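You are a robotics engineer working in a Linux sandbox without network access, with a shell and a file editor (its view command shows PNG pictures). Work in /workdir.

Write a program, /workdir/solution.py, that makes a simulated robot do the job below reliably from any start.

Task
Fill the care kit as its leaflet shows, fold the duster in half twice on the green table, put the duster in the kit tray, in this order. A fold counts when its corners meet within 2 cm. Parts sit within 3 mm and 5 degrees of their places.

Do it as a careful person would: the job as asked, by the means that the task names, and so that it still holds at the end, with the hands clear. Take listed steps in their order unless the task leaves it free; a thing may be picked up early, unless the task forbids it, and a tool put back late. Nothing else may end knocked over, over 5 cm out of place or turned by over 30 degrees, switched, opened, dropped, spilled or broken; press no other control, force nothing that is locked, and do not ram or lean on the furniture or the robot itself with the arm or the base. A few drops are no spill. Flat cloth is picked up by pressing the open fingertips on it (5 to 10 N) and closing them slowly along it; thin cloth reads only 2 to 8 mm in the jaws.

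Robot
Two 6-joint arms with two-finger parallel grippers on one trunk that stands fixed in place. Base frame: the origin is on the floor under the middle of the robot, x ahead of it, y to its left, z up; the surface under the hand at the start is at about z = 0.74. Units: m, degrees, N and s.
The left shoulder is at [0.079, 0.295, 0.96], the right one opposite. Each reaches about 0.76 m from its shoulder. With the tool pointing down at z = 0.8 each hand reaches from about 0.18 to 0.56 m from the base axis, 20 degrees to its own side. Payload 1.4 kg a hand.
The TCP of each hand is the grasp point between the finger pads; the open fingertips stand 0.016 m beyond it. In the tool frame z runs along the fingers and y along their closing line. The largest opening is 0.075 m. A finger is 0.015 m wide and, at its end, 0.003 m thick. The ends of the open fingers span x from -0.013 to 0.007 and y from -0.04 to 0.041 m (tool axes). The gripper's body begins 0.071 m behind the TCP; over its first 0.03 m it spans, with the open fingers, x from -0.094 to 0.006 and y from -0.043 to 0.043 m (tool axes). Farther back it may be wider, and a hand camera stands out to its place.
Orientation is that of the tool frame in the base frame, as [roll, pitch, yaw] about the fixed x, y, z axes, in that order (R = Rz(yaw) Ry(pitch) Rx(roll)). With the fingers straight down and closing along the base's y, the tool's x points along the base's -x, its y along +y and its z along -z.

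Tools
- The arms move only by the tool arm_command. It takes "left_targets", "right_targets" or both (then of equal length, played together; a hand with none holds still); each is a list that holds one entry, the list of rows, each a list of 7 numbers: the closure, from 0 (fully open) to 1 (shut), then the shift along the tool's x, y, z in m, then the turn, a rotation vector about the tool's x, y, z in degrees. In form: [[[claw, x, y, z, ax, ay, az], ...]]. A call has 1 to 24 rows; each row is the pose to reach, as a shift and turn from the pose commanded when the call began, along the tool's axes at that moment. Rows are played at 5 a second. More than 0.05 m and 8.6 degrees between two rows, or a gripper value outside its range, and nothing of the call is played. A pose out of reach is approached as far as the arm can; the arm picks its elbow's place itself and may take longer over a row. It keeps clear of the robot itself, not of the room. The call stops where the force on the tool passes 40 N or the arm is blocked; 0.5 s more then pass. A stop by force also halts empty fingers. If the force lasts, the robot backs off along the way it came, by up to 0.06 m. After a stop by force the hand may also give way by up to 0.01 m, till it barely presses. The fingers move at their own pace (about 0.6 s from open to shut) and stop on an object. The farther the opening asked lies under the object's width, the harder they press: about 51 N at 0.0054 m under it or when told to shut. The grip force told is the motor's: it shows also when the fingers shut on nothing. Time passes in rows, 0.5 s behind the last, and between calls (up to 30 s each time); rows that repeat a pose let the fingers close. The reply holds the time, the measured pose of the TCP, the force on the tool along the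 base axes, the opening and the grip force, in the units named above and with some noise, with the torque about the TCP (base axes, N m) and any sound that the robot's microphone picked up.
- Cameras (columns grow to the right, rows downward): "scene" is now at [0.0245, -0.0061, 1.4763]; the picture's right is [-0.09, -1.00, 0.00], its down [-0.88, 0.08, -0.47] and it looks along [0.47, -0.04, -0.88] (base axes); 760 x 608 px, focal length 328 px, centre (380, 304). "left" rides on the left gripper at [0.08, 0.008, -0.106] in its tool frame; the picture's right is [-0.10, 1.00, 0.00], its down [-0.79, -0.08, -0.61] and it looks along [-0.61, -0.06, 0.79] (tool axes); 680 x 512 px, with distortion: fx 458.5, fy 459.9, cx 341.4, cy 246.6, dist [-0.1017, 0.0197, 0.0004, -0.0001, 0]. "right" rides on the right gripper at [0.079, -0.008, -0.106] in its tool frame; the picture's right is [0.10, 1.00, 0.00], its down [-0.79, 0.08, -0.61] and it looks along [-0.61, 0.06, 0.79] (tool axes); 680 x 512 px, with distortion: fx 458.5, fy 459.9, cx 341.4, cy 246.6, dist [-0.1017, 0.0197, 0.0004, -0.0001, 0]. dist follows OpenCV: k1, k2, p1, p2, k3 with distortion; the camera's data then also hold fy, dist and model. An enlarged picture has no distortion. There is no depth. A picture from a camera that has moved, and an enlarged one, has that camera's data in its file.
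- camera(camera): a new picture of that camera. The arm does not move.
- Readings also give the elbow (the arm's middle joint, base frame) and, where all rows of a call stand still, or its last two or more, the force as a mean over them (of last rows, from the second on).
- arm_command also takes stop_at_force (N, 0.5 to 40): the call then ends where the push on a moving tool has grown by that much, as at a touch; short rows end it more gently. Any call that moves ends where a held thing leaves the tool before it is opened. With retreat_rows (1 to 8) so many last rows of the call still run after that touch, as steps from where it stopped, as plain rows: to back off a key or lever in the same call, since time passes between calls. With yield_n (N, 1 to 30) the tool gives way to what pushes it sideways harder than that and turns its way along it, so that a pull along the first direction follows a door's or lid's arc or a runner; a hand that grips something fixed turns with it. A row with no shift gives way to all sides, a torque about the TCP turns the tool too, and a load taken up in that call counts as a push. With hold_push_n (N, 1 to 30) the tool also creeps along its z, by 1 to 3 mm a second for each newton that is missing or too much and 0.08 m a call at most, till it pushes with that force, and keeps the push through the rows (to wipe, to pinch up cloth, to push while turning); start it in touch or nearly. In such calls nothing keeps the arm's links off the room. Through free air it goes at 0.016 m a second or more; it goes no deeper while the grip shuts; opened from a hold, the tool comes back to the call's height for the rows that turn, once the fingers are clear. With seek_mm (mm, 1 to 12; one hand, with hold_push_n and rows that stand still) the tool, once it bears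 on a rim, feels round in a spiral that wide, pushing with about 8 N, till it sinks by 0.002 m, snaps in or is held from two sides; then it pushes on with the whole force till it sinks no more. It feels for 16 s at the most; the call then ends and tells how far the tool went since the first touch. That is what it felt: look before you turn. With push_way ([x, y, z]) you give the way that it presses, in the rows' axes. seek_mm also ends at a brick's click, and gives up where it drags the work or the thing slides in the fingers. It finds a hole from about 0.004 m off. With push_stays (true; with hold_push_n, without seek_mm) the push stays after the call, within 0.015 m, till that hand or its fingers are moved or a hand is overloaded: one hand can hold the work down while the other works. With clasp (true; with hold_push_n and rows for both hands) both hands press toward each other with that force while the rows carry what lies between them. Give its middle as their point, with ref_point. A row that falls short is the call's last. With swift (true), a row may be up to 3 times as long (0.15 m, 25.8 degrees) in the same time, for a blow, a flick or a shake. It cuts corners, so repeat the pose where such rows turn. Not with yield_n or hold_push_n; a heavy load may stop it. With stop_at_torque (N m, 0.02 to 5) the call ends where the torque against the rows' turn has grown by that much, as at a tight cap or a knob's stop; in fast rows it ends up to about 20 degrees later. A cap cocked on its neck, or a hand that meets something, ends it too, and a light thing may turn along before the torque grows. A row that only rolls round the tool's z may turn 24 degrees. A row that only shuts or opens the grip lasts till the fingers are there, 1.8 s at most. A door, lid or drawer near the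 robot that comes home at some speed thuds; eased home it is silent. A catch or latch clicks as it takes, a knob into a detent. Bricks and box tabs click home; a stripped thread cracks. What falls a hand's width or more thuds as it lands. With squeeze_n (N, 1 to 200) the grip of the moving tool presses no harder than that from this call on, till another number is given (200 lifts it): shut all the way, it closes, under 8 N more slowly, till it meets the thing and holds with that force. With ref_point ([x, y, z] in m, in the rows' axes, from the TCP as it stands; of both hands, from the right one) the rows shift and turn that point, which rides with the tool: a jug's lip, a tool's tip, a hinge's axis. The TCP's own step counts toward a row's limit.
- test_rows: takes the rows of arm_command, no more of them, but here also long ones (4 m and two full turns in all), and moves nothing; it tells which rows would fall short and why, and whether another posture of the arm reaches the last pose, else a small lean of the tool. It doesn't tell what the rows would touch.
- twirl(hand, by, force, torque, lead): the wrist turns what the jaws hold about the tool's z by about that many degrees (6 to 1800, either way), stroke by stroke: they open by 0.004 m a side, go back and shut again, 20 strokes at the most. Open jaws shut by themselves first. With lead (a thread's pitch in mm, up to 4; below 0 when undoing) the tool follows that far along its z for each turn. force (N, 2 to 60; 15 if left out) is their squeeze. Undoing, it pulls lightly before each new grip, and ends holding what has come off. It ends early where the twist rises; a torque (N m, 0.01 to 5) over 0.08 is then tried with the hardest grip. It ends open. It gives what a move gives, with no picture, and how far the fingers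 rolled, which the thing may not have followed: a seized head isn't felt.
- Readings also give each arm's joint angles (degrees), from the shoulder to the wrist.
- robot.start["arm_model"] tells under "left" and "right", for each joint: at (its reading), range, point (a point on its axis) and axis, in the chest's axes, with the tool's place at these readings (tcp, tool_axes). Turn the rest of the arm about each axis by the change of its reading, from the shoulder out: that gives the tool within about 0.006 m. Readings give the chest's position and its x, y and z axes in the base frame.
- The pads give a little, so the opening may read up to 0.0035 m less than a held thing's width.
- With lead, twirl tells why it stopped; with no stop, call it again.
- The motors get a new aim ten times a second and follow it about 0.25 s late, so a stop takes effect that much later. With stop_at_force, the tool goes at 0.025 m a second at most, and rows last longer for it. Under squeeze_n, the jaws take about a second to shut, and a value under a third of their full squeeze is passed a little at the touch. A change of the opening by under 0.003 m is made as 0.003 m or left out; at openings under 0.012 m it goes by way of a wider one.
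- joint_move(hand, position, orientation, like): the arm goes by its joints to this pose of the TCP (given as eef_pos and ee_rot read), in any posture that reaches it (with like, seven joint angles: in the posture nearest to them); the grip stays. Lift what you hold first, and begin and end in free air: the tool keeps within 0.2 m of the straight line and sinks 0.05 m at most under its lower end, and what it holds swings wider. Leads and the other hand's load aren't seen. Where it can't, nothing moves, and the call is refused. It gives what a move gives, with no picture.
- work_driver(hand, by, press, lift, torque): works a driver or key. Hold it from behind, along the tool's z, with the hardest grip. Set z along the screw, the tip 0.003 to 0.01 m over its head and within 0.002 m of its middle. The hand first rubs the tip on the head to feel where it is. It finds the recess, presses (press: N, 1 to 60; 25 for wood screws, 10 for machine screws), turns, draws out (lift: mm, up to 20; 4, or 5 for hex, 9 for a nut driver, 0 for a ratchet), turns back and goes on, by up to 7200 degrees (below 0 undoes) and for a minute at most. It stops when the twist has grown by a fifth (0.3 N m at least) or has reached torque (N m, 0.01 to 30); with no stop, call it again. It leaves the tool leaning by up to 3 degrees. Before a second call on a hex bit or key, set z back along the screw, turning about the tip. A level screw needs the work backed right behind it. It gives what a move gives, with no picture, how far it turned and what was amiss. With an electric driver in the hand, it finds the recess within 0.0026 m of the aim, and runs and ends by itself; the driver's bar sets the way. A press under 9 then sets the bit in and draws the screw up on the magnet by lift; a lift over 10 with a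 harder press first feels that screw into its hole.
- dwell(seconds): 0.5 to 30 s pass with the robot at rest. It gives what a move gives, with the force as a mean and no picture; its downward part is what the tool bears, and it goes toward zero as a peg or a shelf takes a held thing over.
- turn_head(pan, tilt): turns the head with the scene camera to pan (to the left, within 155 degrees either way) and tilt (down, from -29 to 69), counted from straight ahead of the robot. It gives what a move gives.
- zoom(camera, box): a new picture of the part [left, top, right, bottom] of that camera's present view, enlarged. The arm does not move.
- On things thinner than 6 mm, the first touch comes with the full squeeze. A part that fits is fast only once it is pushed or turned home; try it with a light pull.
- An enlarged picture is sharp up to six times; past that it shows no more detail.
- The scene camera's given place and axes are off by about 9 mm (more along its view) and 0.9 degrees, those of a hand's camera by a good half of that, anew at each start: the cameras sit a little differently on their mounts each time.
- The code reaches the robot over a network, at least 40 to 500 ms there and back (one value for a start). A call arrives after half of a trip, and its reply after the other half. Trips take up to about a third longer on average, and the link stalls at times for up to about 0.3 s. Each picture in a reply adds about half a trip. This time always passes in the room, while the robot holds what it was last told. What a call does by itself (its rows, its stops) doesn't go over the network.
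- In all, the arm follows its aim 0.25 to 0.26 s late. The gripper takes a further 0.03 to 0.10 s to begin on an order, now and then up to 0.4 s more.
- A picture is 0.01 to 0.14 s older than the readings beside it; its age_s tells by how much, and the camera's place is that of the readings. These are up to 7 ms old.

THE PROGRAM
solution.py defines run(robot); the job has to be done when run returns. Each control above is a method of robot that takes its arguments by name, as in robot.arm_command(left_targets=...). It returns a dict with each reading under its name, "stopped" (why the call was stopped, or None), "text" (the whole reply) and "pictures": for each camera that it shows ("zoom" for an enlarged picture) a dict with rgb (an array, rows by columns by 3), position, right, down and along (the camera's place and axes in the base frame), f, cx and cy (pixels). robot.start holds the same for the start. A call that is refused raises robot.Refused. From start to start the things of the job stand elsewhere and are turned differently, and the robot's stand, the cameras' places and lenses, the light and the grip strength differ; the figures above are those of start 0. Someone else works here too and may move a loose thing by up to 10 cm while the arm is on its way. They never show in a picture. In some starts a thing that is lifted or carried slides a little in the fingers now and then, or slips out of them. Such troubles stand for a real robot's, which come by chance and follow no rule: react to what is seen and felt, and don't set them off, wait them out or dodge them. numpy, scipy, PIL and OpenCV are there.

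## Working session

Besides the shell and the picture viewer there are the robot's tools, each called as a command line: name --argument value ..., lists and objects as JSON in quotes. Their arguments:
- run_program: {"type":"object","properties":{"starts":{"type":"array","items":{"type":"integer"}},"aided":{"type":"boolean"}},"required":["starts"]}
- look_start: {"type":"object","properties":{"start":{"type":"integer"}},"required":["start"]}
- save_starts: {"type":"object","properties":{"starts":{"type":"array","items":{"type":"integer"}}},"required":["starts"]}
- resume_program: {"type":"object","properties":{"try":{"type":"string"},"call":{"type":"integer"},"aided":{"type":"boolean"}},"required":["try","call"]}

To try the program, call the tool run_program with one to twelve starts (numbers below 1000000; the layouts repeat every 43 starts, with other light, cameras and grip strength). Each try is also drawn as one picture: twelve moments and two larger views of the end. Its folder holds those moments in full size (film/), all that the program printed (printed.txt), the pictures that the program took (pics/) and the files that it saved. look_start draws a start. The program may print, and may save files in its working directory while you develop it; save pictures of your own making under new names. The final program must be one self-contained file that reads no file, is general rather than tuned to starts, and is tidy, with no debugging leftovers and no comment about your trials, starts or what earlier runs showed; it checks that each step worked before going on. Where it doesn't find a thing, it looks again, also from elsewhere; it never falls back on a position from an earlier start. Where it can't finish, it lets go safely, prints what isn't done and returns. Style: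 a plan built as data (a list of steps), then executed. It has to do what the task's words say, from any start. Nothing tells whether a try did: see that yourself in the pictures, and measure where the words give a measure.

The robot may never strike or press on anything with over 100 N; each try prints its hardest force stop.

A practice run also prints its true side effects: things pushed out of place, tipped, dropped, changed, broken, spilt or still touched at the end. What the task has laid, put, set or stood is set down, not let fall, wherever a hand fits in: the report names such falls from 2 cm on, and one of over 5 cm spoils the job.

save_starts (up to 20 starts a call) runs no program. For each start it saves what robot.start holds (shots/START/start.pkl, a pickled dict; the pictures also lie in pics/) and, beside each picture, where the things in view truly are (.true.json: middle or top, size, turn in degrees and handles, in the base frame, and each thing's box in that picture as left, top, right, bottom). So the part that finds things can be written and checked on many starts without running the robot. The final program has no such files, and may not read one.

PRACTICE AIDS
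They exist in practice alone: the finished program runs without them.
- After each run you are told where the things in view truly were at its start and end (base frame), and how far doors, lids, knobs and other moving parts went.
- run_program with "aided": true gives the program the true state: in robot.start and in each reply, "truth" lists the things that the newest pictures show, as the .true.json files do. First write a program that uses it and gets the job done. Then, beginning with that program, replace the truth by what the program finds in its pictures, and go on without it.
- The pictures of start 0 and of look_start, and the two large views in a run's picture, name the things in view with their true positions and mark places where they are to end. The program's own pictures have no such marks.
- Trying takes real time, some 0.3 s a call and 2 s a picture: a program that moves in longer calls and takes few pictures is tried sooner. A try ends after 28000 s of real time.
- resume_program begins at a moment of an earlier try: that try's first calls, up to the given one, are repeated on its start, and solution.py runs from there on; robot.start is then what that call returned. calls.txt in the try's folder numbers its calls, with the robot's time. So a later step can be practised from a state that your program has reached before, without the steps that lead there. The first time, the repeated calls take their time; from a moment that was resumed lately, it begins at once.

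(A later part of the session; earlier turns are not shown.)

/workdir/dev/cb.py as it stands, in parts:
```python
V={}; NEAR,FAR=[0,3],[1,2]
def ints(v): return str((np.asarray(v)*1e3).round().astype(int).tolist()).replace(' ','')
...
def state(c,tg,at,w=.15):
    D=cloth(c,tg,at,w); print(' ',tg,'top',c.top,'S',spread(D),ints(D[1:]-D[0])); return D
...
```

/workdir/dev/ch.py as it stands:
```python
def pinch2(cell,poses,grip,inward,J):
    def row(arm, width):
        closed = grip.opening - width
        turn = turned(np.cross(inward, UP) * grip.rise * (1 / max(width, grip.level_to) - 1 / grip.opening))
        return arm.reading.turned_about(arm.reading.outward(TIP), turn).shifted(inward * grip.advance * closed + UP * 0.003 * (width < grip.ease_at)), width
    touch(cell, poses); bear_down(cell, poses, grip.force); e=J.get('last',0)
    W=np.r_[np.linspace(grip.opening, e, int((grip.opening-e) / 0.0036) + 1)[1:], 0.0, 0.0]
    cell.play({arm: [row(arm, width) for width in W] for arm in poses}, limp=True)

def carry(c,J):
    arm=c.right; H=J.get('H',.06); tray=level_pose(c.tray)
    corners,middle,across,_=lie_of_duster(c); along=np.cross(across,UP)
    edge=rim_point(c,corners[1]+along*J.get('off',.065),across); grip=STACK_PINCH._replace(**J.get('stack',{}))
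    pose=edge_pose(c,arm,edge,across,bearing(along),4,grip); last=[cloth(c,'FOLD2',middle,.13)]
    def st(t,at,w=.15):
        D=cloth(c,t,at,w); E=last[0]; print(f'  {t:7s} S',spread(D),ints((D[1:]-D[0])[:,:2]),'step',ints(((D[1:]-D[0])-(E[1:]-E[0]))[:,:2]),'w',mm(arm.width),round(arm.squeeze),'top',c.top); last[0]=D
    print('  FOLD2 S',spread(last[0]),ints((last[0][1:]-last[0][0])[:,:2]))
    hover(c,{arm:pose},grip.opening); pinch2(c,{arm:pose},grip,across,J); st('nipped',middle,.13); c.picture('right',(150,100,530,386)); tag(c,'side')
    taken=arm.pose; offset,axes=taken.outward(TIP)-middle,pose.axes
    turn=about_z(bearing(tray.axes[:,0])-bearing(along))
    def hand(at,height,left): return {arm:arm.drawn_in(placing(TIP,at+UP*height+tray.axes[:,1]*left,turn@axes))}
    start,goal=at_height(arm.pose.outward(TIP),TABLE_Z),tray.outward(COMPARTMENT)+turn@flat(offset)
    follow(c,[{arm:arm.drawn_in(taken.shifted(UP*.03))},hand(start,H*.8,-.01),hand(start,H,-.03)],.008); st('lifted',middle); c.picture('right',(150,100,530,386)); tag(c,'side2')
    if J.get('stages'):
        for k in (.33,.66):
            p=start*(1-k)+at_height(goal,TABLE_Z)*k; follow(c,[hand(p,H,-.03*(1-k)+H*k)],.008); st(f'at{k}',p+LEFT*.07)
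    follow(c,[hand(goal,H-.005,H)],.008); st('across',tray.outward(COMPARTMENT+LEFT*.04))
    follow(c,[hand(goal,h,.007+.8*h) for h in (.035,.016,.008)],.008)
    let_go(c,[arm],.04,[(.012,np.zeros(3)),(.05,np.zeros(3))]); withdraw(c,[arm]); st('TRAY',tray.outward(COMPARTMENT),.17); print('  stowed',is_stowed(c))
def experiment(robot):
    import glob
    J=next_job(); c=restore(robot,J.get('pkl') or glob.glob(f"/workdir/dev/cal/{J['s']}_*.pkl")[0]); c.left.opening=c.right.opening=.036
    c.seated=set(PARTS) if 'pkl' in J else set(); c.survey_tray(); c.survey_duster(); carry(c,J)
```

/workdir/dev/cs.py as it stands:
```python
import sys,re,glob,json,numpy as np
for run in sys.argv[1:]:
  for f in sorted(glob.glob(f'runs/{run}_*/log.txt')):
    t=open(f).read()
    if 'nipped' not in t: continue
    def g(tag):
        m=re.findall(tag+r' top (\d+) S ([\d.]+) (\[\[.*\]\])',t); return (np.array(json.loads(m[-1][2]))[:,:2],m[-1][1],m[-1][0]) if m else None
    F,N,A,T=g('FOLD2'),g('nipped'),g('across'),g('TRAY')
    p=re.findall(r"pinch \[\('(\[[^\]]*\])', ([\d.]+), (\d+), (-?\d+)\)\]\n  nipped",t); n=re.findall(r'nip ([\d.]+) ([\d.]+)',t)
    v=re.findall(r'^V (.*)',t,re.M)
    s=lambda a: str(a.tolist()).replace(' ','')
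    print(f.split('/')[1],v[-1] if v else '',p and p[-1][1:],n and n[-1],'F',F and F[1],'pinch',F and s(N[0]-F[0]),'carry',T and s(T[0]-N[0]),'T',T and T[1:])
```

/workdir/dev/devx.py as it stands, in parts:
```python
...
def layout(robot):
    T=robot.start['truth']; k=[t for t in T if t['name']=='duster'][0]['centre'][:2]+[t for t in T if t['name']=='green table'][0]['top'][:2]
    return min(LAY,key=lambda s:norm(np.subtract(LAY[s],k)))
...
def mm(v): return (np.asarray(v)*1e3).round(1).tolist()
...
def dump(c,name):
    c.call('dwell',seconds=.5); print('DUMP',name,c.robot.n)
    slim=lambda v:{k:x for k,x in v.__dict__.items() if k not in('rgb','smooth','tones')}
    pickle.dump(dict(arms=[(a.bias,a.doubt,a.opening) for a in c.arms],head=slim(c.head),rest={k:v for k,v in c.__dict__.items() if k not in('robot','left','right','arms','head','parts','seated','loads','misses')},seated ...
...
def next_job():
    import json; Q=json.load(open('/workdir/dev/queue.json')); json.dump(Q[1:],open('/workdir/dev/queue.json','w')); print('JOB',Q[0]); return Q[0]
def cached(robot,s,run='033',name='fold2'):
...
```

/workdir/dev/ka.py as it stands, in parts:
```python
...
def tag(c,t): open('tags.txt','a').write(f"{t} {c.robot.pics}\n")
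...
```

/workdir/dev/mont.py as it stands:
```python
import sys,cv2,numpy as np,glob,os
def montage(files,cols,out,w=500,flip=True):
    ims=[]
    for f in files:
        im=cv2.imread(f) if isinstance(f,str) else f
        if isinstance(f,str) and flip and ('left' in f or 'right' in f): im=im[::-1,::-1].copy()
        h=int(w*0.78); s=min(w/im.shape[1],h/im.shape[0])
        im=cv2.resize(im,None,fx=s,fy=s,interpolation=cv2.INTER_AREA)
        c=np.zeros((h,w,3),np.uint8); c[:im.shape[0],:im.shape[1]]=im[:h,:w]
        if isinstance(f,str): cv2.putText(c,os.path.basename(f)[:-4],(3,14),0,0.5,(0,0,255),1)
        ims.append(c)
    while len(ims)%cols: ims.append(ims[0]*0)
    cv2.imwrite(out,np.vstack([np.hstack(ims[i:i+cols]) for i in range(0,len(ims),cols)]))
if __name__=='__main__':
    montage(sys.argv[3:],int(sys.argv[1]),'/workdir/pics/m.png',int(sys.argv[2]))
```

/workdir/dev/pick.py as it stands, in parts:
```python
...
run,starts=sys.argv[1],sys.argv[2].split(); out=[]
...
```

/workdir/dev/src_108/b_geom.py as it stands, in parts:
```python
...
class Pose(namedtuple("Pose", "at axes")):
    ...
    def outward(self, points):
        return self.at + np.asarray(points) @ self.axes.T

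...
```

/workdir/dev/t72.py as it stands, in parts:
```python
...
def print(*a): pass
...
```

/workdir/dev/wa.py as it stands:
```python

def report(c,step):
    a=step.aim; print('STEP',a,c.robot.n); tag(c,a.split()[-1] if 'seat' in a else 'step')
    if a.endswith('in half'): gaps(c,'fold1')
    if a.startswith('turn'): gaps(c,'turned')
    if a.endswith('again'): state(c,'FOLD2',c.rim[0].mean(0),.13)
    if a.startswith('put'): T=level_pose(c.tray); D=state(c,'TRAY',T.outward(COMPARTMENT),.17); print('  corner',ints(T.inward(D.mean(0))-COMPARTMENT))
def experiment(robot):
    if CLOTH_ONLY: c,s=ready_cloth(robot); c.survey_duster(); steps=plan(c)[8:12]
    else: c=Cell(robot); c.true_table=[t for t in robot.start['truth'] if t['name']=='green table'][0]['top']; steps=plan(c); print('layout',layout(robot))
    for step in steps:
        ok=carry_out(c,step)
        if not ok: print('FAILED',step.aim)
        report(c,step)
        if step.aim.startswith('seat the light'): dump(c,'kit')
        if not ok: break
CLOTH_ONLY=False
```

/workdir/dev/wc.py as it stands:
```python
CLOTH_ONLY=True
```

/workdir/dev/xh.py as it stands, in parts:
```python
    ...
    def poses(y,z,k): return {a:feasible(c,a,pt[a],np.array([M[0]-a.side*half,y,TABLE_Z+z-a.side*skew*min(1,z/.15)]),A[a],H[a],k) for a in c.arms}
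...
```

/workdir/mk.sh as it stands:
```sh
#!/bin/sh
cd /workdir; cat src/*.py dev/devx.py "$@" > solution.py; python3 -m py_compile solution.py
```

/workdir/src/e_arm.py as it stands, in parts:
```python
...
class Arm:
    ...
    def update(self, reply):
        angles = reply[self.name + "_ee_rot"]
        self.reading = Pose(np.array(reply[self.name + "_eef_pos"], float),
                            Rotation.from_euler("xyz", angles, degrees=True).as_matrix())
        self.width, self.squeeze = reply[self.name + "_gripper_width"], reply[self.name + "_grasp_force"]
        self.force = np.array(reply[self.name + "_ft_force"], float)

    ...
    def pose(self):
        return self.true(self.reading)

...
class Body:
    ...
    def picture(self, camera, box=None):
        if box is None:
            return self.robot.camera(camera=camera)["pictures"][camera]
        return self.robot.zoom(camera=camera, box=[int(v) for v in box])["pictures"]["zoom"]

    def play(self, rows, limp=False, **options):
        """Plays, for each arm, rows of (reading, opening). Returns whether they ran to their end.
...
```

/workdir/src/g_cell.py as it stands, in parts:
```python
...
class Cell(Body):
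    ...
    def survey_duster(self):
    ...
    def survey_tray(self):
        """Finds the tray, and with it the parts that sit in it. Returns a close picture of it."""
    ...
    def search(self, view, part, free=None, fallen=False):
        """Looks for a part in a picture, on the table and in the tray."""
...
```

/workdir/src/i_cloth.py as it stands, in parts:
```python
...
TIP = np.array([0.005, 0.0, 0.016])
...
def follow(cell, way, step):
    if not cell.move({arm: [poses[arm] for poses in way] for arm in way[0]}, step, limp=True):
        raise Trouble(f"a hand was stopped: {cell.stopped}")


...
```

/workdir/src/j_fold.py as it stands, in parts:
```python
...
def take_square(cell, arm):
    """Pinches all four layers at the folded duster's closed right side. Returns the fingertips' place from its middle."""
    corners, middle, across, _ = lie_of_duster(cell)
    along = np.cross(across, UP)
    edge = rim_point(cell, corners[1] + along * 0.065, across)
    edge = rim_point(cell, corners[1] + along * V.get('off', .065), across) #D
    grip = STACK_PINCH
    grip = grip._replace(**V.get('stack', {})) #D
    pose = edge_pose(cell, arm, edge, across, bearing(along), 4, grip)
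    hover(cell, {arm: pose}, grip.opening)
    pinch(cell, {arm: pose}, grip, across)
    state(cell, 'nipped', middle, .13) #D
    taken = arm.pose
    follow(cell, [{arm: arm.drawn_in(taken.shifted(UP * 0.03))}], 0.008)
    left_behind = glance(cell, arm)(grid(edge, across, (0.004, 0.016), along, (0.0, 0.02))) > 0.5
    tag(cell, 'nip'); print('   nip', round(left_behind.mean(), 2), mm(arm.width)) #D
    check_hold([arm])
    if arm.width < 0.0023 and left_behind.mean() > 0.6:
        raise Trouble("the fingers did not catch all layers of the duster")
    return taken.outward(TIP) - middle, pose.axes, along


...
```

```bash
cd /workdir; for r in $(ls -d runs/*_start* | tail -4); do grep -v "bare\|find\|shape\|bore" $r/log.txt; done; cat > dev/tg.py <<'E'
import sys,glob,subprocess
n=int(sys.argv[1]); w=sys.argv[2]; tags=sys.argv[3:]; F=[]
for r in sorted(glob.glob('runs/*_start*'))[-n:]:
    T={l.split()[0]:int(l.split()[1]) for l in open(r+'/tags.txt')}; P=sorted(f for f in glob.glob(r+'/pics/*.png') if not f.split('/')[-1].startswith('000_'))
    off=len(P)-max(T.values())
    F+=[P[T[t]-1] for t in tags if t in T]
subprocess.run(['python3','dev/mont.py',str(len(tags)),w]+F)
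E
cat dev/pick.py; python3 dev/tg.py 5 250 side side2 lifted across TRAY
```

```text
JOB {'pkl': '/workdir/runs/112_start91/kit.pkl', 'off': 0.09, 'last': 0.008}
  FOLD2 S 13.3 [[0,-13],[2,-13],[3,-11]]
  nipped  S 3.7 [[0,1],[2,0],[3,1]] step [[0,14],[0,13],[0,12]] w 7.5 39 top 39
  lifted  S 11.8 [[-7,9],[-5,6],[-4,3]] step [[-7,8],[-7,6],[-7,2]] w 6.5 32 top 93
  across  S 19.7 [[-7,18],[-1,5],[-2,0]] step [[0,9],[4,-1],[2,-3]] w 6.5 32 top 98
  TRAY    S 22.1 [[-9,20],[-3,7],[-3,1]] step [[-2,2],[-2,2],[-1,1]] w 39.8 0 top 41
   in tray [-74,-91] [89,85]
  stowed True
real 106
JOB {'pkl': '/workdir/runs/112_start91/kit.pkl', 'off': 0.09, 'last': 0.008, 'stack': {'advance': 0.3}}
  FOLD2 S 13.3 [[0,-13],[2,-13],[3,-11]]
  nipped  S 5.8 [[-2,-4],[0,-5],[1,-4]] step [[-2,9],[-2,8],[-2,7]] w 7.6 6 top 38
  lifted  S 12.4 [[-8,9],[-6,8],[-4,5]] step [[-6,13],[-6,13],[-5,9]] w 2.4 44 top 91
  across  S 17.8 [[-13,10],[-8,7],[-7,4]] step [[-5,1],[-2,-1],[-3,-1]] w 2.4 44 top 98
  TRAY    S 18.2 [[-11,14],[-6,7],[-5,1]] step [[2,4],[2,0],[2,-3]] w 40.0 0 top 36
   in tray [-75,-83] [91,97]
  stowed True
real 116
JOB {'pkl': '/workdir/runs/112_start91/kit.pkl', 'off': 0.11, 'last': 0.008}
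  FOLD2 S 13.3 [[0,-13],[2,-13],[3,-11]]
  nipped  S 6.4 [[-4,-4],[-2,-4],[0,-3]] step [[-4,9],[-4,9],[-3,8]] w 8.4 8 top 31
  lifted  S 7.5 [[-4,-4],[-2,-3],[-1,-5]] step [[0,0],[0,1],[-1,-2]] w 2.5 42 top 84
  across  S 9.2 [[-5,-3],[0,-7],[0,-9]] step [[-1,1],[2,-4],[1,-4]] w 2.5 41 top 90
  TRAY    S 9.7 [[-5,-1],[1,-5],[1,-8]] step [[0,2],[1,2],[1,1]] w 40.2 0 top 38
   in tray [-72,-86] [93,82]
  stowed True
real 149
JOB {'pkl': '/workdir/runs/112_start91/kit.pkl', 'off': 0.065, 'last': 0.008}
  FOLD2 S 13.3 [[0,-13],[2,-13],[3,-11]]
  nipped  S 9.7 [[4,-6],[6,-7],[7,-5]] step [[4,7],[4,6],[4,6]] w 8.7 11 top 33
  lifted  S 7.5 [[-5,4],[-4,2],[-1,-2]] step [[-9,10],[-10,9],[-8,3]] w 2.9 44 top 84
  across  S 34.2 [[-23,25],[-14,12],[-9,5]] step [[-18,21],[-10,10],[-8,7]] w 2.9 44 top 91
  TRAY    S 31.9 [[-24,21],[-14,8],[-9,2]] step [[-1,-4],[0,-4],[0,-3]] w 39.9 0 top 43
   in tray [-80,-91] [79,92]
  stowed True
real 114
import sys,re,os
# pick.py RUN "starts" tags...  -> montage of the head zooms logged with these tags (+N: Nth picture after)
run,starts=sys.argv[1],sys.argv[2].split(); out=[]
for s in starts:
    d=f'/workdir/runs/{run}_start{s}'; idx=dict(l.split()[:2] for l in open(d+'/tags.txt')) if os.path.exists(d+'/tags.txt') else {}
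    P=sorted(f for f in os.listdir(d+'/pics') if f.endswith('.png'))
    for t in sys.argv[4:]:
        m=re.match(r'(.*?)([+-]\d+)?$',t); n=idx.get(m[1])
        if n is None: out.append(f'{d}/pics/000_scene.png'); continue
        k=int(n)+2; out.append(f'{d}/pics/'+P[min(len(P)-1,k+int(m[2] or 0))])
os.system(f'python3 /workdir/dev/mont.py {len(sys.argv)-4} {sys.argv[3]} '+' '.join(out))
```

```bash
cd /workdir && ls runs/114_start91/pics | grep png | tr '\n' ' '; cat runs/114_start91/tags.txt | tr '\n' ' '; for n in 113 114 115 116 117; do echo; python3 - <<E
import re
t=open('runs/${n}_start91/replies.txt').read().split('\n#')
out=[]
for b in t:
    if 'right_gripper_width' in b:
        w=float(re.search(r'right_gripper_width: ([\d.]+)',b)[1]); g=re.search(r'right_grasp_force: ([-\d.]+)',b)[1]; z=re.search(r'right_eef_pos: \[.*, (.*)\]',b)[1]; f=re.search(r'right_ft_force: (\[.*\])',b)[1]
        if w<.02: out.append(f"{b.split()[0]}:{w*1e3:.1f}/{g}N z{z} {f}"+(' STOP' if 'stopped' in b else ''))
print(' | '.join(out))
E
done
```

```text
574_zoom.png 575_zoom.png 576_zoom.png 577_scene.png 578_zoom.png 579_zoom.png 583_zoom.png 596_zoom.png 597_zoom.png 599_zoom.png 600_zoom.png 603_zoom.png 610_zoom.png 611_zoom.png 612_zoom.png 613_scene.png 614_zoom.png FOLD2 5 nipped 7 side 8 lifted 9 side2 10 across 11 TRAY 12 
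19:7.6/33.3N z0.7595 [-1.2, -1.0, 6.6] | 22:3.6/9.4N z0.8147 [3.7, 1.6, -1.0] | 25:3.6/8.7N z0.8185 [0.4, 0.8, -0.8] | 27:3.6/8.6N z0.8174 [3.5, 0.8, -0.6] | 29:3.6/8.9N z0.8184 [-3.2, 0.0, -0.7] | 31:3.6/8.9N z0.7714 [-0.7, 0.8, 1.0]

21:7.5/38.8N z0.759 [2.6, -0.8, 10.2] | 24:6.5/32.5N z0.8134 [2.9, 1.8, -1.5] | 27:6.5/32.3N z0.8192 [-3.1, 0.7, 0.3] | 28:6.5/32.4N z0.8168 [-3.4, 0.7, 0.3] | 30:6.5/32.5N z0.7711 [-1.2, 0.5, 2.0]

20:7.6/5.9N z0.7596 [-2.4, -2.3, 8.2] | 23:2.4/44.3N z0.8137 [3.6, 1.9, -0.8] | 26:2.4/44.8N z0.8179 [-1.4, 0.6, -0.5] | 27:2.4/44.4N z0.8181 [-4.9, 0.6, 0.7] | 29:2.4/44.4N z0.7706 [-1.1, 0.6, 1.2]

21:8.4/8.1N z0.7589 [-0.8, -0.6, 8.3] | 24:2.5/41.8N z0.8139 [4.6, 3.1, -1.2] | 27:2.5/41.6N z0.8195 [-1.5, 0.9, -0.4] | 28:2.5/41.2N z0.8172 [0.8, -0.1, 0.3] | 30:2.5/41.3N z0.7712 [-0.8, 0.3, 1.4]

20:8.7/11.3N z0.7592 [-1.8, -1.7, 7.3] | 23:2.9/43.5N z0.8136 [2.5, 2.4, -1.1] | 26:2.9/43.8N z0.8183 [-2.2, 0.0, 0.5] | 27:2.9/43.6N z0.8175 [-3.5, -0.1, 0.1] | 29:2.9/43.4N z0.7704 [-2.9, 1.9, 2.1]
```

View /workdir/pics/m.png

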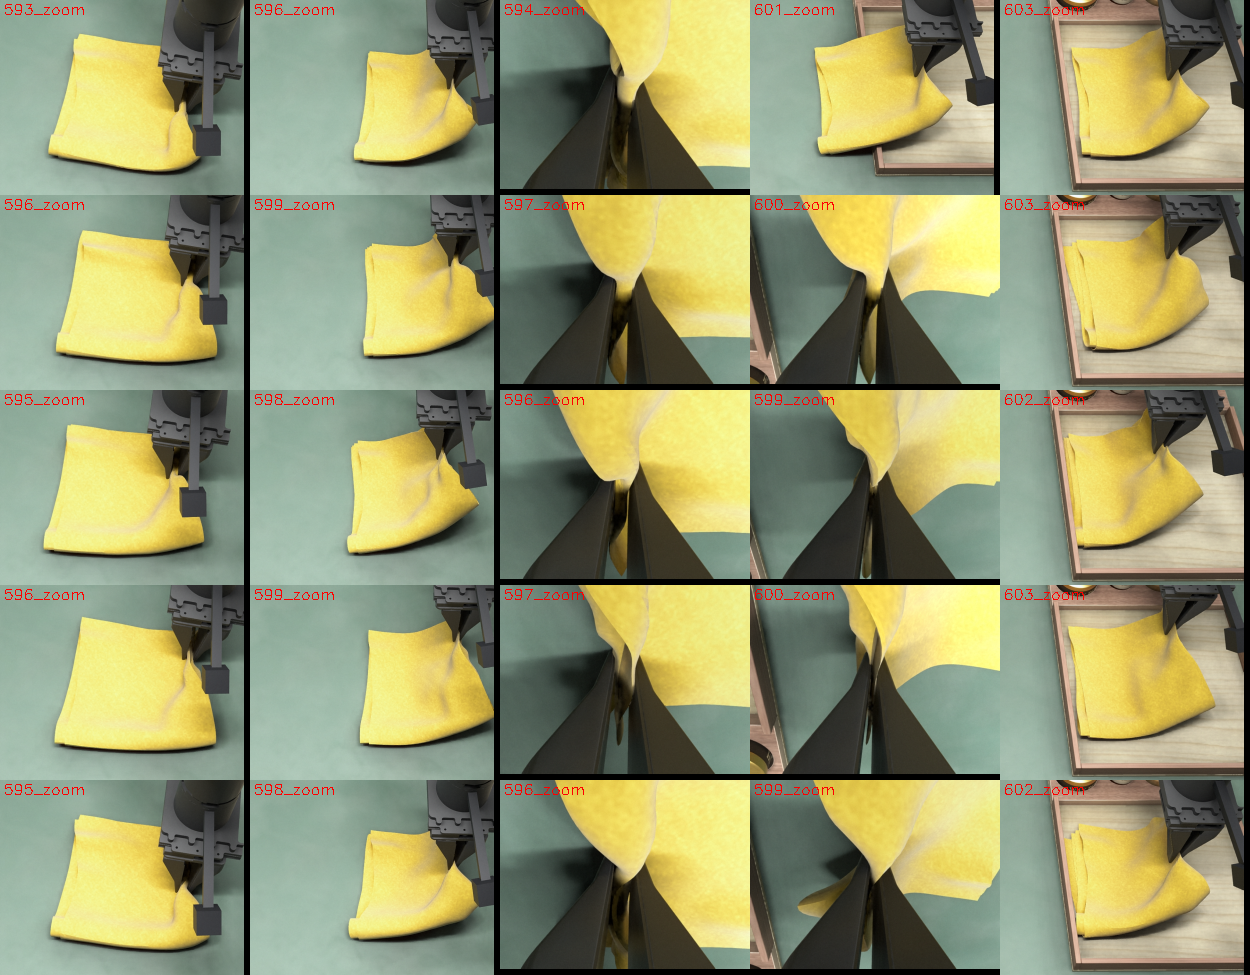

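```bash
cd /workdir && python3 - <<'E'
p='src/j_fold.py'; s=open(p).read()
s=s.replace("""    state(cell, 'nipped', middle, .13) #D
""","""    state(cell, 'nipped', middle, .13); cell.picture('right', (150, 100, 530, 386)); tag(cell, 'side') #D
""")
s=s.replace("""    tag(cell, 'nip'); print('   nip', round(left_behind.mean(), 2), mm(arm.width)) #D
""","""    tag(cell, 'nip'); print('   nip', round(left_behind.mean(), 2), mm(arm.width), round(arm.squeeze)) #D
""")
open(p,'w').write(s)
p='dev/wa.py'; s=open(p).read()
s=s.replace("    for step in steps:\n","    V.update(VARIANT(layout(robot))); print('V',V)\n    for step in steps:\n").replace("CLOTH_ONLY=False","CLOTH_ONLY=False; VARIANT=lambda s:{}")
open(p,'w').write(s)
E
cat > dev/wv.py <<'E'
VARIANT=lambda s:dict(off={14:.11,28:.11,10:.11}.get(s,.125))
E
./mk.sh dev/ka.py dev/cb.py dev/wa.py dev/wc.py dev/wv.py
```

```text
(no output)
```

run_program --starts '[14,28,10,22,0,9]' --aided true

```text
start 14: the program ran to its end; ended at 233 s after 171 calls; force stops 0; side effects: none; picture: runs/118_start14/film.png
truly, at the start (base frame, m): polish tin middle [0.423, 0.418, 0.755], turned 28.0 degrees; oil bottle middle [0.679, 0.383, 0.779], turned -144.0 degrees; buffing brush middle [0.544, 0.39, 0.759], turned 39.0 degrees; filler stick middle [0.738, 0.304, 0.765], turned 170.0 degrees; filler stick middle [0.523, 0.318, 0.765], turned 159.0 degrees; duster middle [0.537, 0.109, 0.74], its own corners [[0.358, 0.264, 0.741], [0.383, -0.058, 0.741], [0.705, -0.04, 0.741], [0.68, 0.282, 0.741]], 100% lying open; green table top [0.635, 0.03, 0.74], turned -90.0 degrees; kit tray top [0.489, -0.236, 0.745], turned -90.0 degrees; kit tray middle [0.53, -0.236, 0.753], turned -90.0 degrees
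truly, at the end (base frame, m): polish tin middle [0.423, 0.418, 0.755], turned 28.0 degrees; oil bottle middle [0.679, 0.383, 0.779], turned -144.0 degrees; buffing brush middle [0.544, 0.39, 0.759], turned 39.0 degrees; filler stick middle [0.738, 0.304, 0.765], turned 170.0 degrees; filler stick middle [0.523, 0.318, 0.765], turned 159.0 degrees; duster middle [0.497, -0.223, 0.752], its own corners [[0.587, -0.176, 0.75], [0.586, -0.161, 0.746], [0.59, -0.164, 0.746], [0.59, -0.19, 0.749]], 26% lying open; green table top [0.635, 0.03, 0.74], turned -90.0 degrees; kit tray top [0.489, -0.236, 0.745], turned -90.0 degrees

start 28: the program ran to its end; ended at 218 s after 158 calls; force stops 0; side effects: none; picture: runs/118_start28/film.png
truly, at the start (base frame, m): polish tin middle [0.632, 0.287, 0.755], turned 166.0 degrees; oil bottle middle [0.336, 0.251, 0.779], turned -75.0 degrees; buffing brush middle [0.282, 0.401, 0.759], turned -177.0 degrees; filler stick middle [0.551, 0.331, 0.765], turned 133.0 degrees; filler stick middle [0.334, 0.373, 0.765], turned -18.0 degrees; duster middle [0.435, 0.049, 0.74], its own corners [[0.238, 0.181, 0.741], [0.303, -0.136, 0.741], [0.621, -0.077, 0.741], [0.556, 0.239, 0.741]], 100% lying open; green table top [0.535, -0.02, 0.74], turned -90.0 degrees; kit tray top [0.389, -0.286, 0.745], turned -90.0 degrees; kit tray middle [0.43, -0.286, 0.753], turned -90.0 degrees
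truly, at the end (base frame, m): polish tin middle [0.632, 0.287, 0.755], turned 166.0 degrees; oil bottle middle [0.336, 0.252, 0.779], turned -75.0 degrees; buffing brush middle [0.282, 0.401, 0.759], turned -177.0 degrees; filler stick middle [0.551, 0.331, 0.765], turned 133.0 degrees; filler stick middle [0.334, 0.373, 0.765], turned -18.0 degrees; duster middle [0.392, -0.277, 0.749], its own corners [[0.474, -0.207, 0.752], [0.478, -0.216, 0.746], [0.483, -0.216, 0.747], [0.478, -0.218, 0.75]], 26% lying open; green table top [0.535, -0.02, 0.74], turned -90.0 degrees; kit tray top [0.389, -0.286, 0.745], turned -90.0 degrees

start 10: the program ran to its end; ended at 227 s after 170 calls; force stops 0; side effects: none; picture: runs/118_start10/film.png
truly, at the start (base frame, m): polish tin middle [0.428, 0.342, 0.755], turned -80.0 degrees; oil bottle middle [0.648, 0.422, 0.779], turned -50.0 degrees; buffing brush middle [0.514, 0.308, 0.759], turned -131.0 degrees; filler stick middle [0.561, 0.388, 0.765], turned 73.0 degrees; filler stick middle [0.338, 0.396, 0.765], turned 82.0 degrees; duster middle [0.489, 0.084, 0.74], its own corners [[0.312, 0.242, 0.741], [0.333, -0.081, 0.741], [0.655, -0.067, 0.741], [0.635, 0.256, 0.741]], 100% lying open; green table top [0.585, 0.03, 0.74], turned -90.0 degrees; kit tray top [0.439, -0.236, 0.745], turned -90.0 degrees; kit tray middle [0.48, -0.236, 0.753], turned -90.0 degrees
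truly, at the end (base frame, m): polish tin middle [0.428, 0.342, 0.755], turned -80.0 degrees; oil bottle middle [0.648, 0.422, 0.779], turned -50.0 degrees; buffing brush middle [0.514, 0.308, 0.759], turned -131.0 degrees; filler stick middle [0.561, 0.388, 0.765], turned 73.0 degrees; filler stick middle [0.338, 0.396, 0.765], turned 82.0 degrees; duster middle [0.443, -0.226, 0.75], its own corners [[0.533, -0.175, 0.749], [0.533, -0.166, 0.746], [0.541, -0.178, 0.746], [0.535, -0.184, 0.747]], 26% lying open; green table top [0.585, 0.03, 0.74], turned -90.0 degrees; kit tray top [0.439, -0.236, 0.745], turned -90.0 degrees

start 22: the program ran to its end; ended at 221 s after 158 calls; force stops 0; side effects: none; picture: runs/118_start22/film.png
truly, at the start (base frame, m): polish tin middle [0.339, 0.359, 0.755], turned -154.0 degrees; oil bottle middle [0.567, 0.349, 0.779], turned 108.0 degrees; buffing brush middle [0.57, 0.228, 0.759], turned -84.0 degrees; filler stick middle [0.458, 0.405, 0.765], turned 178.0 degrees; filler stick middle [0.417, 0.304, 0.765], turned 162.0 degrees; duster middle [0.378, 0.077, 0.74], its own corners [[0.201, 0.235, 0.741], [0.221, -0.088, 0.741], [0.544, -0.074, 0.741], [0.524, 0.248, 0.741]], 100% lying open; green table top [0.485, 0.03, 0.74], turned -90.0 degrees; kit tray top [0.339, -0.236, 0.745], turned -90.0 degrees; kit tray middle [0.38, -0.236, 0.753], turned -90.0 degrees; care kit leaflet middle [0.682, -0.091, 0.873], turned -87.0 degrees
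truly, at the end (base frame, m): polish tin middle [0.339, 0.359, 0.755], turned -154.0 degrees; oil bottle middle [0.567, 0.349, 0.779], turned 108.0 degrees; buffing brush middle [0.57, 0.228, 0.759], turned -84.0 degrees; filler stick middle [0.458, 0.405, 0.765], turned 178.0 degrees; filler stick middle [0.417, 0.304, 0.765], turned 162.0 degrees; duster middle [0.352, -0.222, 0.75], its own corners [[0.448, -0.174, 0.749], [0.443, -0.173, 0.746], [0.446, -0.174, 0.747], [0.445, -0.176, 0.748]], 26% lying open; green table top [0.485, 0.03, 0.74], turned -90.0 degrees; kit tray top [0.339, -0.236, 0.745], turned -90.0 degrees

start 0: the program ran to its end; ended at 207 s after 157 calls; force stops 0; side effects: none; picture: runs/118_start0/film.png
truly, at the start (base frame, m): polish tin middle [0.356, 0.335, 0.755], turned 120.0 degrees; oil bottle middle [0.445, 0.283, 0.779], turned 68.0 degrees; buffing brush middle [0.637, 0.288, 0.759], turned 42.0 degrees; filler stick middle [0.701, 0.227, 0.765], turned -64.0 degrees; filler stick middle [0.264, 0.264, 0.765], turned -78.0 degrees; duster middle [0.423, 0.032, 0.74], its own corners [[0.253, 0.196, 0.741], [0.262, -0.128, 0.741], [0.585, -0.125, 0.741], [0.576, 0.198, 0.741]], 100% lying open; green table top [0.535, -0.02, 0.74], turned -90.0 degrees; kit tray top [0.389, -0.286, 0.745], turned -90.0 degrees; kit tray middle [0.43, -0.286, 0.753], turned -90.0 degrees
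truly, at the end (base frame, m): polish tin middle [0.356, 0.335, 0.755], turned 120.0 degrees; oil bottle middle [0.445, 0.283, 0.779], turned 68.0 degrees; buffing brush middle [0.637, 0.288, 0.759], turned 42.0 degrees; filler stick middle [0.701, 0.227, 0.765], turned -64.0 degrees; filler stick middle [0.264, 0.264, 0.765], turned -78.0 degrees; duster middle [0.399, -0.273, 0.749], its own corners [[0.486, -0.215, 0.749], [0.49, -0.207, 0.746], [0.494, -0.22, 0.746], [0.486, -0.228, 0.75]], 26% lying open; green table top [0.535, -0.02, 0.74], turned -90.0 degrees; kit tray top [0.389, -0.286, 0.745], turned -90.0 degrees

start 9: the program ran to its end; ended at 270 s after 180 calls; force stops 0; side effects: none; picture: runs/118_start9/film.png
truly, at the start (base frame, m): polish tin middle [0.685, 0.394, 0.755], turned -11.0 degrees; oil bottle middle [0.376, 0.381, 0.779], turned -39.0 degrees; buffing brush middle [0.436, 0.351, 0.759], turned -90.0 degrees; filler stick middle [0.611, 0.43, 0.765], turned 170.0 degrees; filler stick middle [0.433, 0.45, 0.765], turned 130.0 degrees; duster middle [0.51, 0.149, 0.74], its own corners [[0.331, 0.304, 0.741], [0.356, -0.019, 0.741], [0.679, 0.001, 0.741], [0.653, 0.323, 0.741]], 100% lying open; green table top [0.585, 0.08, 0.74], turned -90.0 degrees; kit tray top [0.439, -0.186, 0.745], turned -90.0 degrees; kit tray middle [0.48, -0.186, 0.753], turned -90.0 degrees
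truly, at the end (base frame, m): polish tin middle [0.685, 0.394, 0.755], turned -11.0 degrees; oil bottle middle [0.376, 0.381, 0.779], turned -39.0 degrees; buffing brush middle [0.436, 0.351, 0.759], turned -90.0 degrees; filler stick middle [0.611, 0.43, 0.765], turned 170.0 degrees; filler stick middle [0.433, 0.45, 0.765], turned 130.0 degrees; duster middle [0.436, -0.177, 0.75], its own corners [[0.532, -0.139, 0.749], [0.53, -0.132, 0.746], [0.535, -0.135, 0.746], [0.532, -0.14, 0.748]], 26% lying open; green table top [0.585, 0.08, 0.74], turned -90.0 degrees; kit tray top [0.439, -0.186, 0.745], turned -90.0 degrees
```

```bash
cd /workdir; python3 dev/cs.py 118; grep -h "Trouble\|FAILED\|in tray\|FOLD2" runs/118_*/log.txt; python3 dev/pick.py 118 "14 28 10 22 0 9" 230 FOLD2 side nip across TRAY
```

```text
118_start0 {'off': 0.125} ('2.7', '51', '5') ('0.0', '2.7') F 13.6 pinch [[-2,5],[-2,4],[-3,2]] carry [[-1,14],[0,0],[-2,-8]] T ('21.7', '38')
118_start10 {'off': 0.11} ('3.3', '19', '8') ('0.0', '3.0') F 11.0 pinch [[-8,10],[-6,10],[-3,2]] carry [[2,6],[5,-7],[0,-6]] T ('18.1', '40')
118_start14 {'off': 0.11} ('2.9', '45', '8') ('0.08', '2.9') F 14.9 pinch [[-6,9],[-6,9],[-5,4]] carry [[5,2],[4,0],[1,-9]] T ('29.4', '52')
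118_start22 {'off': 0.125} ('4.0', '56', '7') ('0.0', '3.6') F 8.6 pinch [[-14,28],[-14,27],[-14,25]] carry [[8,-20],[8,-20],[8,-22]] T ('5.9', '32')
118_start28 {'off': 0.11} ('3.4', '14', '8') ('0.0', '3.2') F 17.8 pinch [[-4,5],[-4,5],[-5,2]] carry [[-1,-4],[0,-4],[0,-7]] T ('13.7', '35')
118_start9 {'off': 0.125} ('2.9', '58', '7') ('0.08', '2.7') F 8.8 pinch [[-17,20],[-17,19],[-16,17]] carry [[11,-9],[12,-12],[10,-14]] T ('8.5', '41')
  FOLD2 top 25 S 13.6 [[7,-11,-3],[10,-9,-2],[5,-7,1]]
   in tray [-73,205] [93,375]
   in tray [-70,-83] [108,103]
  FOLD2 top 40 S 11.0 [[6,-7,-3],[9,-6,-2],[5,-5,-2]]
   in tray [-104,209] [73,378]
   in tray [-73,-88] [106,104]
  FOLD2 top 34 S 14.9 [[0,4,-7],[5,3,-7],[7,-9,-5]]
   in tray [-93,196] [71,379]
   in tray [-70,-94] [106,103]
  FOLD2 top 28 S 8.6 [[1,-7,-4],[4,-7,-3],[3,-5,-2]]
   in tray [-55,195] [105,374]
   in tray [-75,-83] [113,108]
  FOLD2 top 25 S 17.8 [[9,-10,-8],[13,-10,-7],[9,-6,-4]]
   in tray [-74,192] [91,362]
   in tray [-72,-85] [97,98]
  FOLD2 top 37 S 8.8 [[4,-4,-3],[8,-3,-2],[6,-4,-1]]
   in tray [-95,207] [66,377]
   in tray [-67,-86] [125,108]
   in tray [-89,-96] [99,107]
```

View /workdir/pics/m.png

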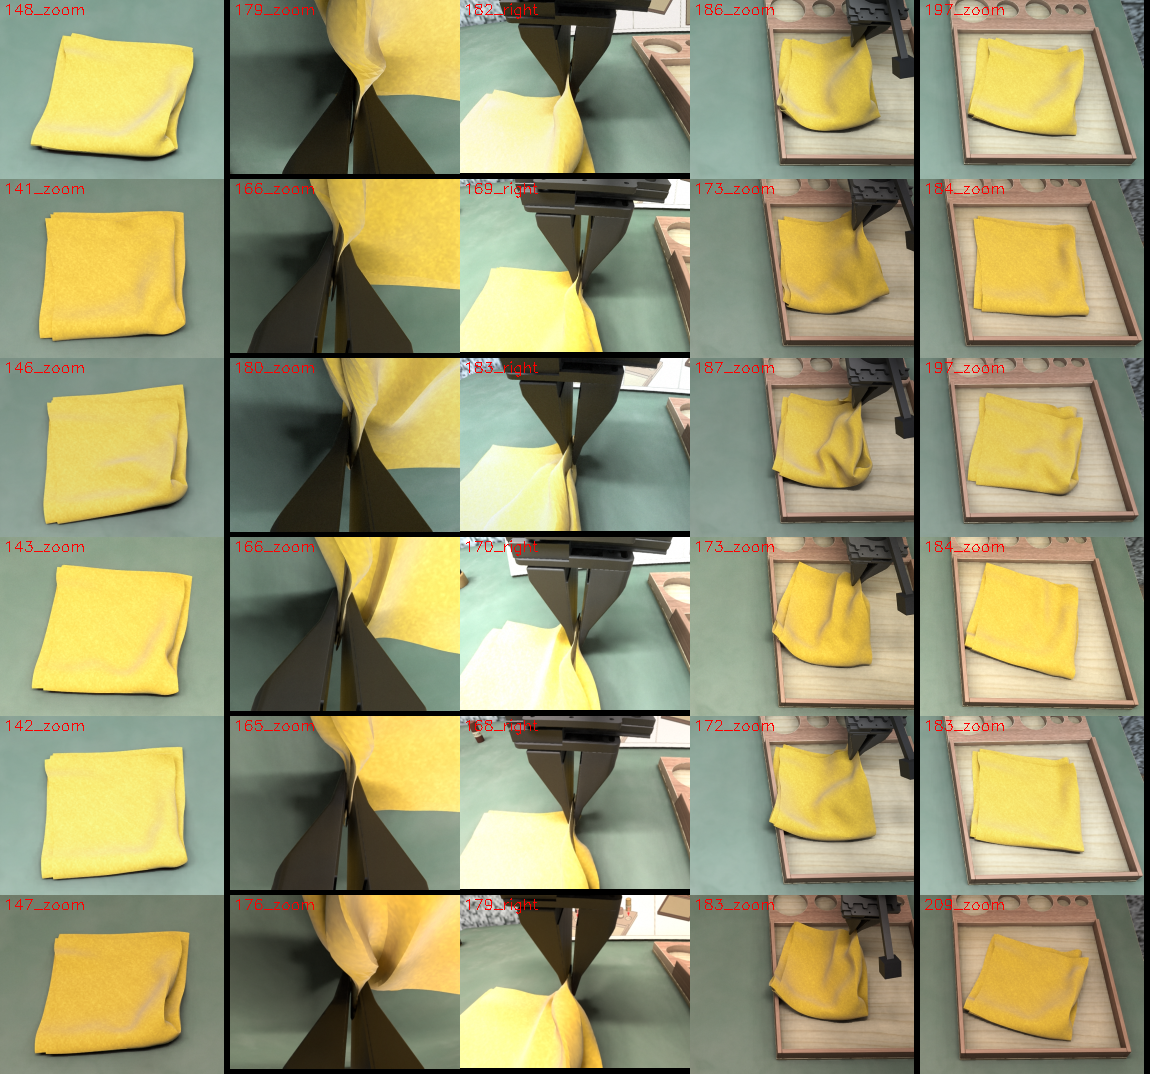

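```bash
cd /workdir && python3 - <<'E'
p='dev/ch.py'; s=open(p).read()
s=s.replace("c.survey_tray(); c.survey_duster(); carry(c,J)","c.survey_duster(); carry(c,J)")
s=s.replace("    follow(c,[hand(goal,h,.007+.8*h) for h in (.035,.016,.008)],.008)","    if not J.get('lay'): return\n    follow(c,[hand(goal,h,.007+.8*h) for h in (.035,.016,.008)],.008)")
s=s.replace("    cell.play({arm: [row(arm, width) for width in W] for arm in poses}, limp=True)\n","""    cell.play({arm: [row(arm, width) for width in W] for arm in poses}, limp=True)
    print('   pinch', [(ints(a.pose.outward(TIP) - p.outward(TIP)), mm(a.width), round(a.squeeze), a.force.round().tolist()) for a, p in poses.items()])
""")
s=s.replace("follow(c,[hand(goal,H-.005,H)],.008)","follow(c,[hand(goal,H-.005,H)],J.get('v',.008))")
open(p,'w').write(s)
import json
P='/workdir/runs/112_start91/kit.pkl'
json.dump([dict(pkl=P,off=.075,stack=dict(advance=.5)),dict(pkl=P,off=.075,stack=dict(advance=.5,level_to=.015)),dict(pkl=P,off=.075,stack=dict(advance=.5,level_to=.02,opening=.045,force=12))],open('/workdir/dev/queue.json','w'))
E
./mk.sh dev/ka.py dev/cb.py dev/ch.py; uptime; nproc
```

```text
 13:24:15 up 17:18,  0 users,  load average: 0.06, 0.04, 0.03
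2
```

resume_program --try "112_start91" --call 523 --aided true

```text
start 91: the program ran to its end; ended at 681 s after 25 calls; force stops 0; side effects: duster is still touched; picture: runs/119_start91/film.png
truly, at the start (base frame, m): polish tin middle [0.406, 0.334, 0.755], turned 29.0 degrees; oil bottle middle [0.355, 0.238, 0.779], turned -70.0 degrees; buffing brush middle [0.59, 0.336, 0.759], turned -144.0 degrees; filler stick middle [0.502, 0.237, 0.765], turned 102.0 degrees; filler stick middle [0.717, 0.093, 0.765], turned -97.0 degrees; duster middle [0.474, 0.029, 0.74], its own corners [[0.291, 0.18, 0.741], [0.324, -0.142, 0.741], [0.646, -0.116, 0.741], [0.613, 0.206, 0.741]], 100% lying open; green table top [0.585, -0.02, 0.74], turned -90.0 degrees; kit tray top [0.439, -0.286, 0.745], turned -90.0 degrees; kit tray middle [0.48, -0.286, 0.753], turned -90.0 degrees
truly, at the end (base frame, m): polish tin middle [0.595, -0.204, 0.76], turned -52.0 degrees; oil bottle middle [0.594, -0.263, 0.784], turned -111.0 degrees; buffing brush middle [0.595, -0.316, 0.764], turned 63.0 degrees; filler stick middle [0.596, -0.354, 0.77], turned -41.0 degrees; filler stick middle [0.596, -0.384, 0.77], turned 116.0 degrees; duster middle [0.438, -0.238, 0.771], its own corners [[0.519, -0.177, 0.75], [0.512, -0.177, 0.746], [0.515, -0.177, 0.747], [0.517, -0.178, 0.749]], 18% lying open; green table top [0.585, -0.02, 0.74], turned -90.0 degrees; kit tray middle [0.482, -0.285, 0.753], turned -90.0 degrees; care kit leaflet middle [0.773, -0.197, 0.873], turned -94.0 degrees
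```

resume_program --try "112_start91" --call 523 --aided true

```text
start 91: the program ran to its end; ended at 683 s after 28 calls; force stops 0; side effects: duster is still touched; picture: runs/120_start91/film.png
truly, at the start (base frame, m): polish tin middle [0.406, 0.334, 0.755], turned 29.0 degrees; oil bottle middle [0.355, 0.238, 0.779], turned -70.0 degrees; buffing brush middle [0.59, 0.336, 0.759], turned -144.0 degrees; filler stick middle [0.502, 0.237, 0.765], turned 102.0 degrees; filler stick middle [0.717, 0.093, 0.765], turned -97.0 degrees; duster middle [0.474, 0.029, 0.74], its own corners [[0.291, 0.18, 0.741], [0.324, -0.142, 0.741], [0.646, -0.116, 0.741], [0.613, 0.206, 0.741]], 100% lying open; green table top [0.585, -0.02, 0.74], turned -90.0 degrees; kit tray top [0.439, -0.286, 0.745], turned -90.0 degrees; kit tray middle [0.48, -0.286, 0.753], turned -90.0 degrees
truly, at the end (base frame, m): polish tin middle [0.595, -0.204, 0.76], turned -52.0 degrees; oil bottle middle [0.594, -0.263, 0.784], turned -111.0 degrees; buffing brush middle [0.595, -0.316, 0.764], turned 63.0 degrees; filler stick middle [0.596, -0.354, 0.77], turned -41.0 degrees; filler stick middle [0.596, -0.384, 0.77], turned 116.0 degrees; duster middle [0.438, -0.236, 0.77], its own corners [[0.518, -0.174, 0.75], [0.512, -0.175, 0.746], [0.514, -0.175, 0.747], [0.515, -0.177, 0.748]], 18% lying open; green table top [0.585, -0.02, 0.74], turned -90.0 degrees; kit tray middle [0.482, -0.285, 0.753], turned -90.0 degrees; care kit leaflet middle [0.773, -0.197, 0.873], turned -94.0 degrees
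```

resume_program --try "112_start91" --call 523 --aided true

```text
start 91: the program ran to its end; ended at 681 s after 26 calls; force stops 0; side effects: duster is still touched; picture: runs/121_start91/film.png
truly, at the start (base frame, m): polish tin middle [0.406, 0.334, 0.755], turned 29.0 degrees; oil bottle middle [0.355, 0.238, 0.779], turned -70.0 degrees; buffing brush middle [0.59, 0.336, 0.759], turned -144.0 degrees; filler stick middle [0.502, 0.237, 0.765], turned 102.0 degrees; filler stick middle [0.717, 0.093, 0.765], turned -97.0 degrees; duster middle [0.474, 0.029, 0.74], its own corners [[0.291, 0.18, 0.741], [0.324, -0.142, 0.741], [0.646, -0.116, 0.741], [0.613, 0.206, 0.741]], 100% lying open; green table top [0.585, -0.02, 0.74], turned -90.0 degrees; kit tray top [0.439, -0.286, 0.745], turned -90.0 degrees; kit tray middle [0.48, -0.286, 0.753], turned -90.0 degrees
truly, at the end (base frame, m): polish tin middle [0.595, -0.204, 0.76], turned -52.0 degrees; oil bottle middle [0.594, -0.263, 0.784], turned -111.0 degrees; buffing brush middle [0.595, -0.316, 0.764], turned 63.0 degrees; filler stick middle [0.596, -0.354, 0.77], turned -41.0 degrees; filler stick middle [0.596, -0.384, 0.77], turned 116.0 degrees; duster middle [0.429, -0.238, 0.767], its own corners [[0.501, -0.172, 0.773], [0.487, -0.171, 0.773], [0.489, -0.172, 0.773], [0.491, -0.175, 0.769]], 20% lying open; green table top [0.585, -0.02, 0.74], turned -90.0 degrees; kit tray middle [0.482, -0.285, 0.753], turned -90.0 degrees; care kit leaflet middle [0.773, -0.197, 0.873], turned -94.0 degrees
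```

```bash
cd /workdir; sed -i 's/    off=len(P).*/    first=3 if any(f.endswith("000_scene.png") for f in glob.glob(r+"\/pics\/*")) else 0/; s/F+=\[P\[T\[t\]-1\]/F+=[P[T[t]-1]/' dev/tg.py; for r in $(ls -d runs/*_start* | tail -3); do grep -v "bare\|find\|shape\|bore" $r/log.txt; done; ls runs/119_start91/pics/*.png; cat runs/119_start91/tags.txt | tr '\n' ' '
```

```text
JOB {'pkl': '/workdir/runs/112_start91/kit.pkl', 'off': 0.075, 'stack': {'advance': 0.5}}
  FOLD2 S 13.3 [[0,-13],[2,-13],[3,-11]]
   pinch [('[1,21,-1]', 4.3, 17, [-3.0, -3.0, 8.0])]
  nipped  S 4.1 [[-2,-2],[0,-2],[1,-1]] step [[-2,11],[-2,11],[-2,10]] w 4.3 17 top 36
  lifted  S 5.4 [[-4,-2],[-2,-2],[-1,-1]] step [[-2,0],[-2,0],[-2,0]] w 4.0 13 top 90
  across  S 8.1 [[-7,0],[-4,0],[-2,-1]] step [[-3,2],[-2,2],[-1,0]] w 4.0 14 top 96
real 71
JOB {'pkl': '/workdir/runs/112_start91/kit.pkl', 'off': 0.075, 'stack': {'advance': 0.5, 'level_to': 0.015}}
  FOLD2 S 13.3 [[0,-13],[2,-13],[3,-11]]
   pinch [('[0,24,-2]', 3.2, 60, [2.0, -2.0, 13.0])]
  nipped  S 3.7 [[0,-1],[2,-1],[3,0]] step [[0,12],[0,12],[0,11]] w 3.2 60 top 38
  lifted  S 5.9 [[-5,-1],[-4,-1],[-2,-1]] step [[-5,0],[-6,0],[-5,-1]] w 3.0 60 top 91
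  across  S 7.3 [[-6,-1],[-4,-1],[-3,-3]] step [[-1,0],[0,0],[-1,-2]] w 3.0 60 top 97
real 93
JOB {'pkl': '/workdir/runs/112_start91/kit.pkl', 'off': 0.075, 'stack': {'advance': 0.5, 'level_to': 0.02, 'opening': 0.045, 'force': 12}}
  FOLD2 S 13.3 [[0,-13],[2,-13],[3,-11]]
   pinch [('[0,18,-2]', 1.9, 46, [-2.0, -5.0, 12.0])]
  nipped  S 3.7 [[-1,-2],[1,-2],[2,-1]] step [[-1,11],[-1,11],[-1,10]] w 1.9 46 top 30
  lifted  S 5.9 [[-5,-1],[-3,-2],[-2,-4]] step [[-4,1],[-4,0],[-4,-3]] w 1.9 46 top 74
  across  S 14.0 [[-14,1],[-12,0],[-10,-3]] step [[-9,2],[-9,2],[-8,1]] w 1.9 46 top 80
real 105
runs/119_start91/pics/574_zoom.png
runs/119_start91/pics/575_scene.png
runs/119_start91/pics/576_zoom.png
runs/119_start91/pics/577_zoom.png
runs/119_start91/pics/581_zoom.png
runs/119_start91/pics/592_zoom.png
runs/119_start91/pics/593_zoom.png
runs/119_start91/pics/595_zoom.png
runs/119_start91/pics/596_zoom.png
runs/119_start91/pics/599_zoom.png
FOLD2 3 nipped 5 side 6 lifted 7 side2 8 across 9 
```

```bash
cd /workdir && sed -i 's/P\[T\[t\]-1\]/P[T[t]]/' dev/tg.py && python3 dev/tg.py 3 280 nipped side side2 across
```

```text
(no output)
```

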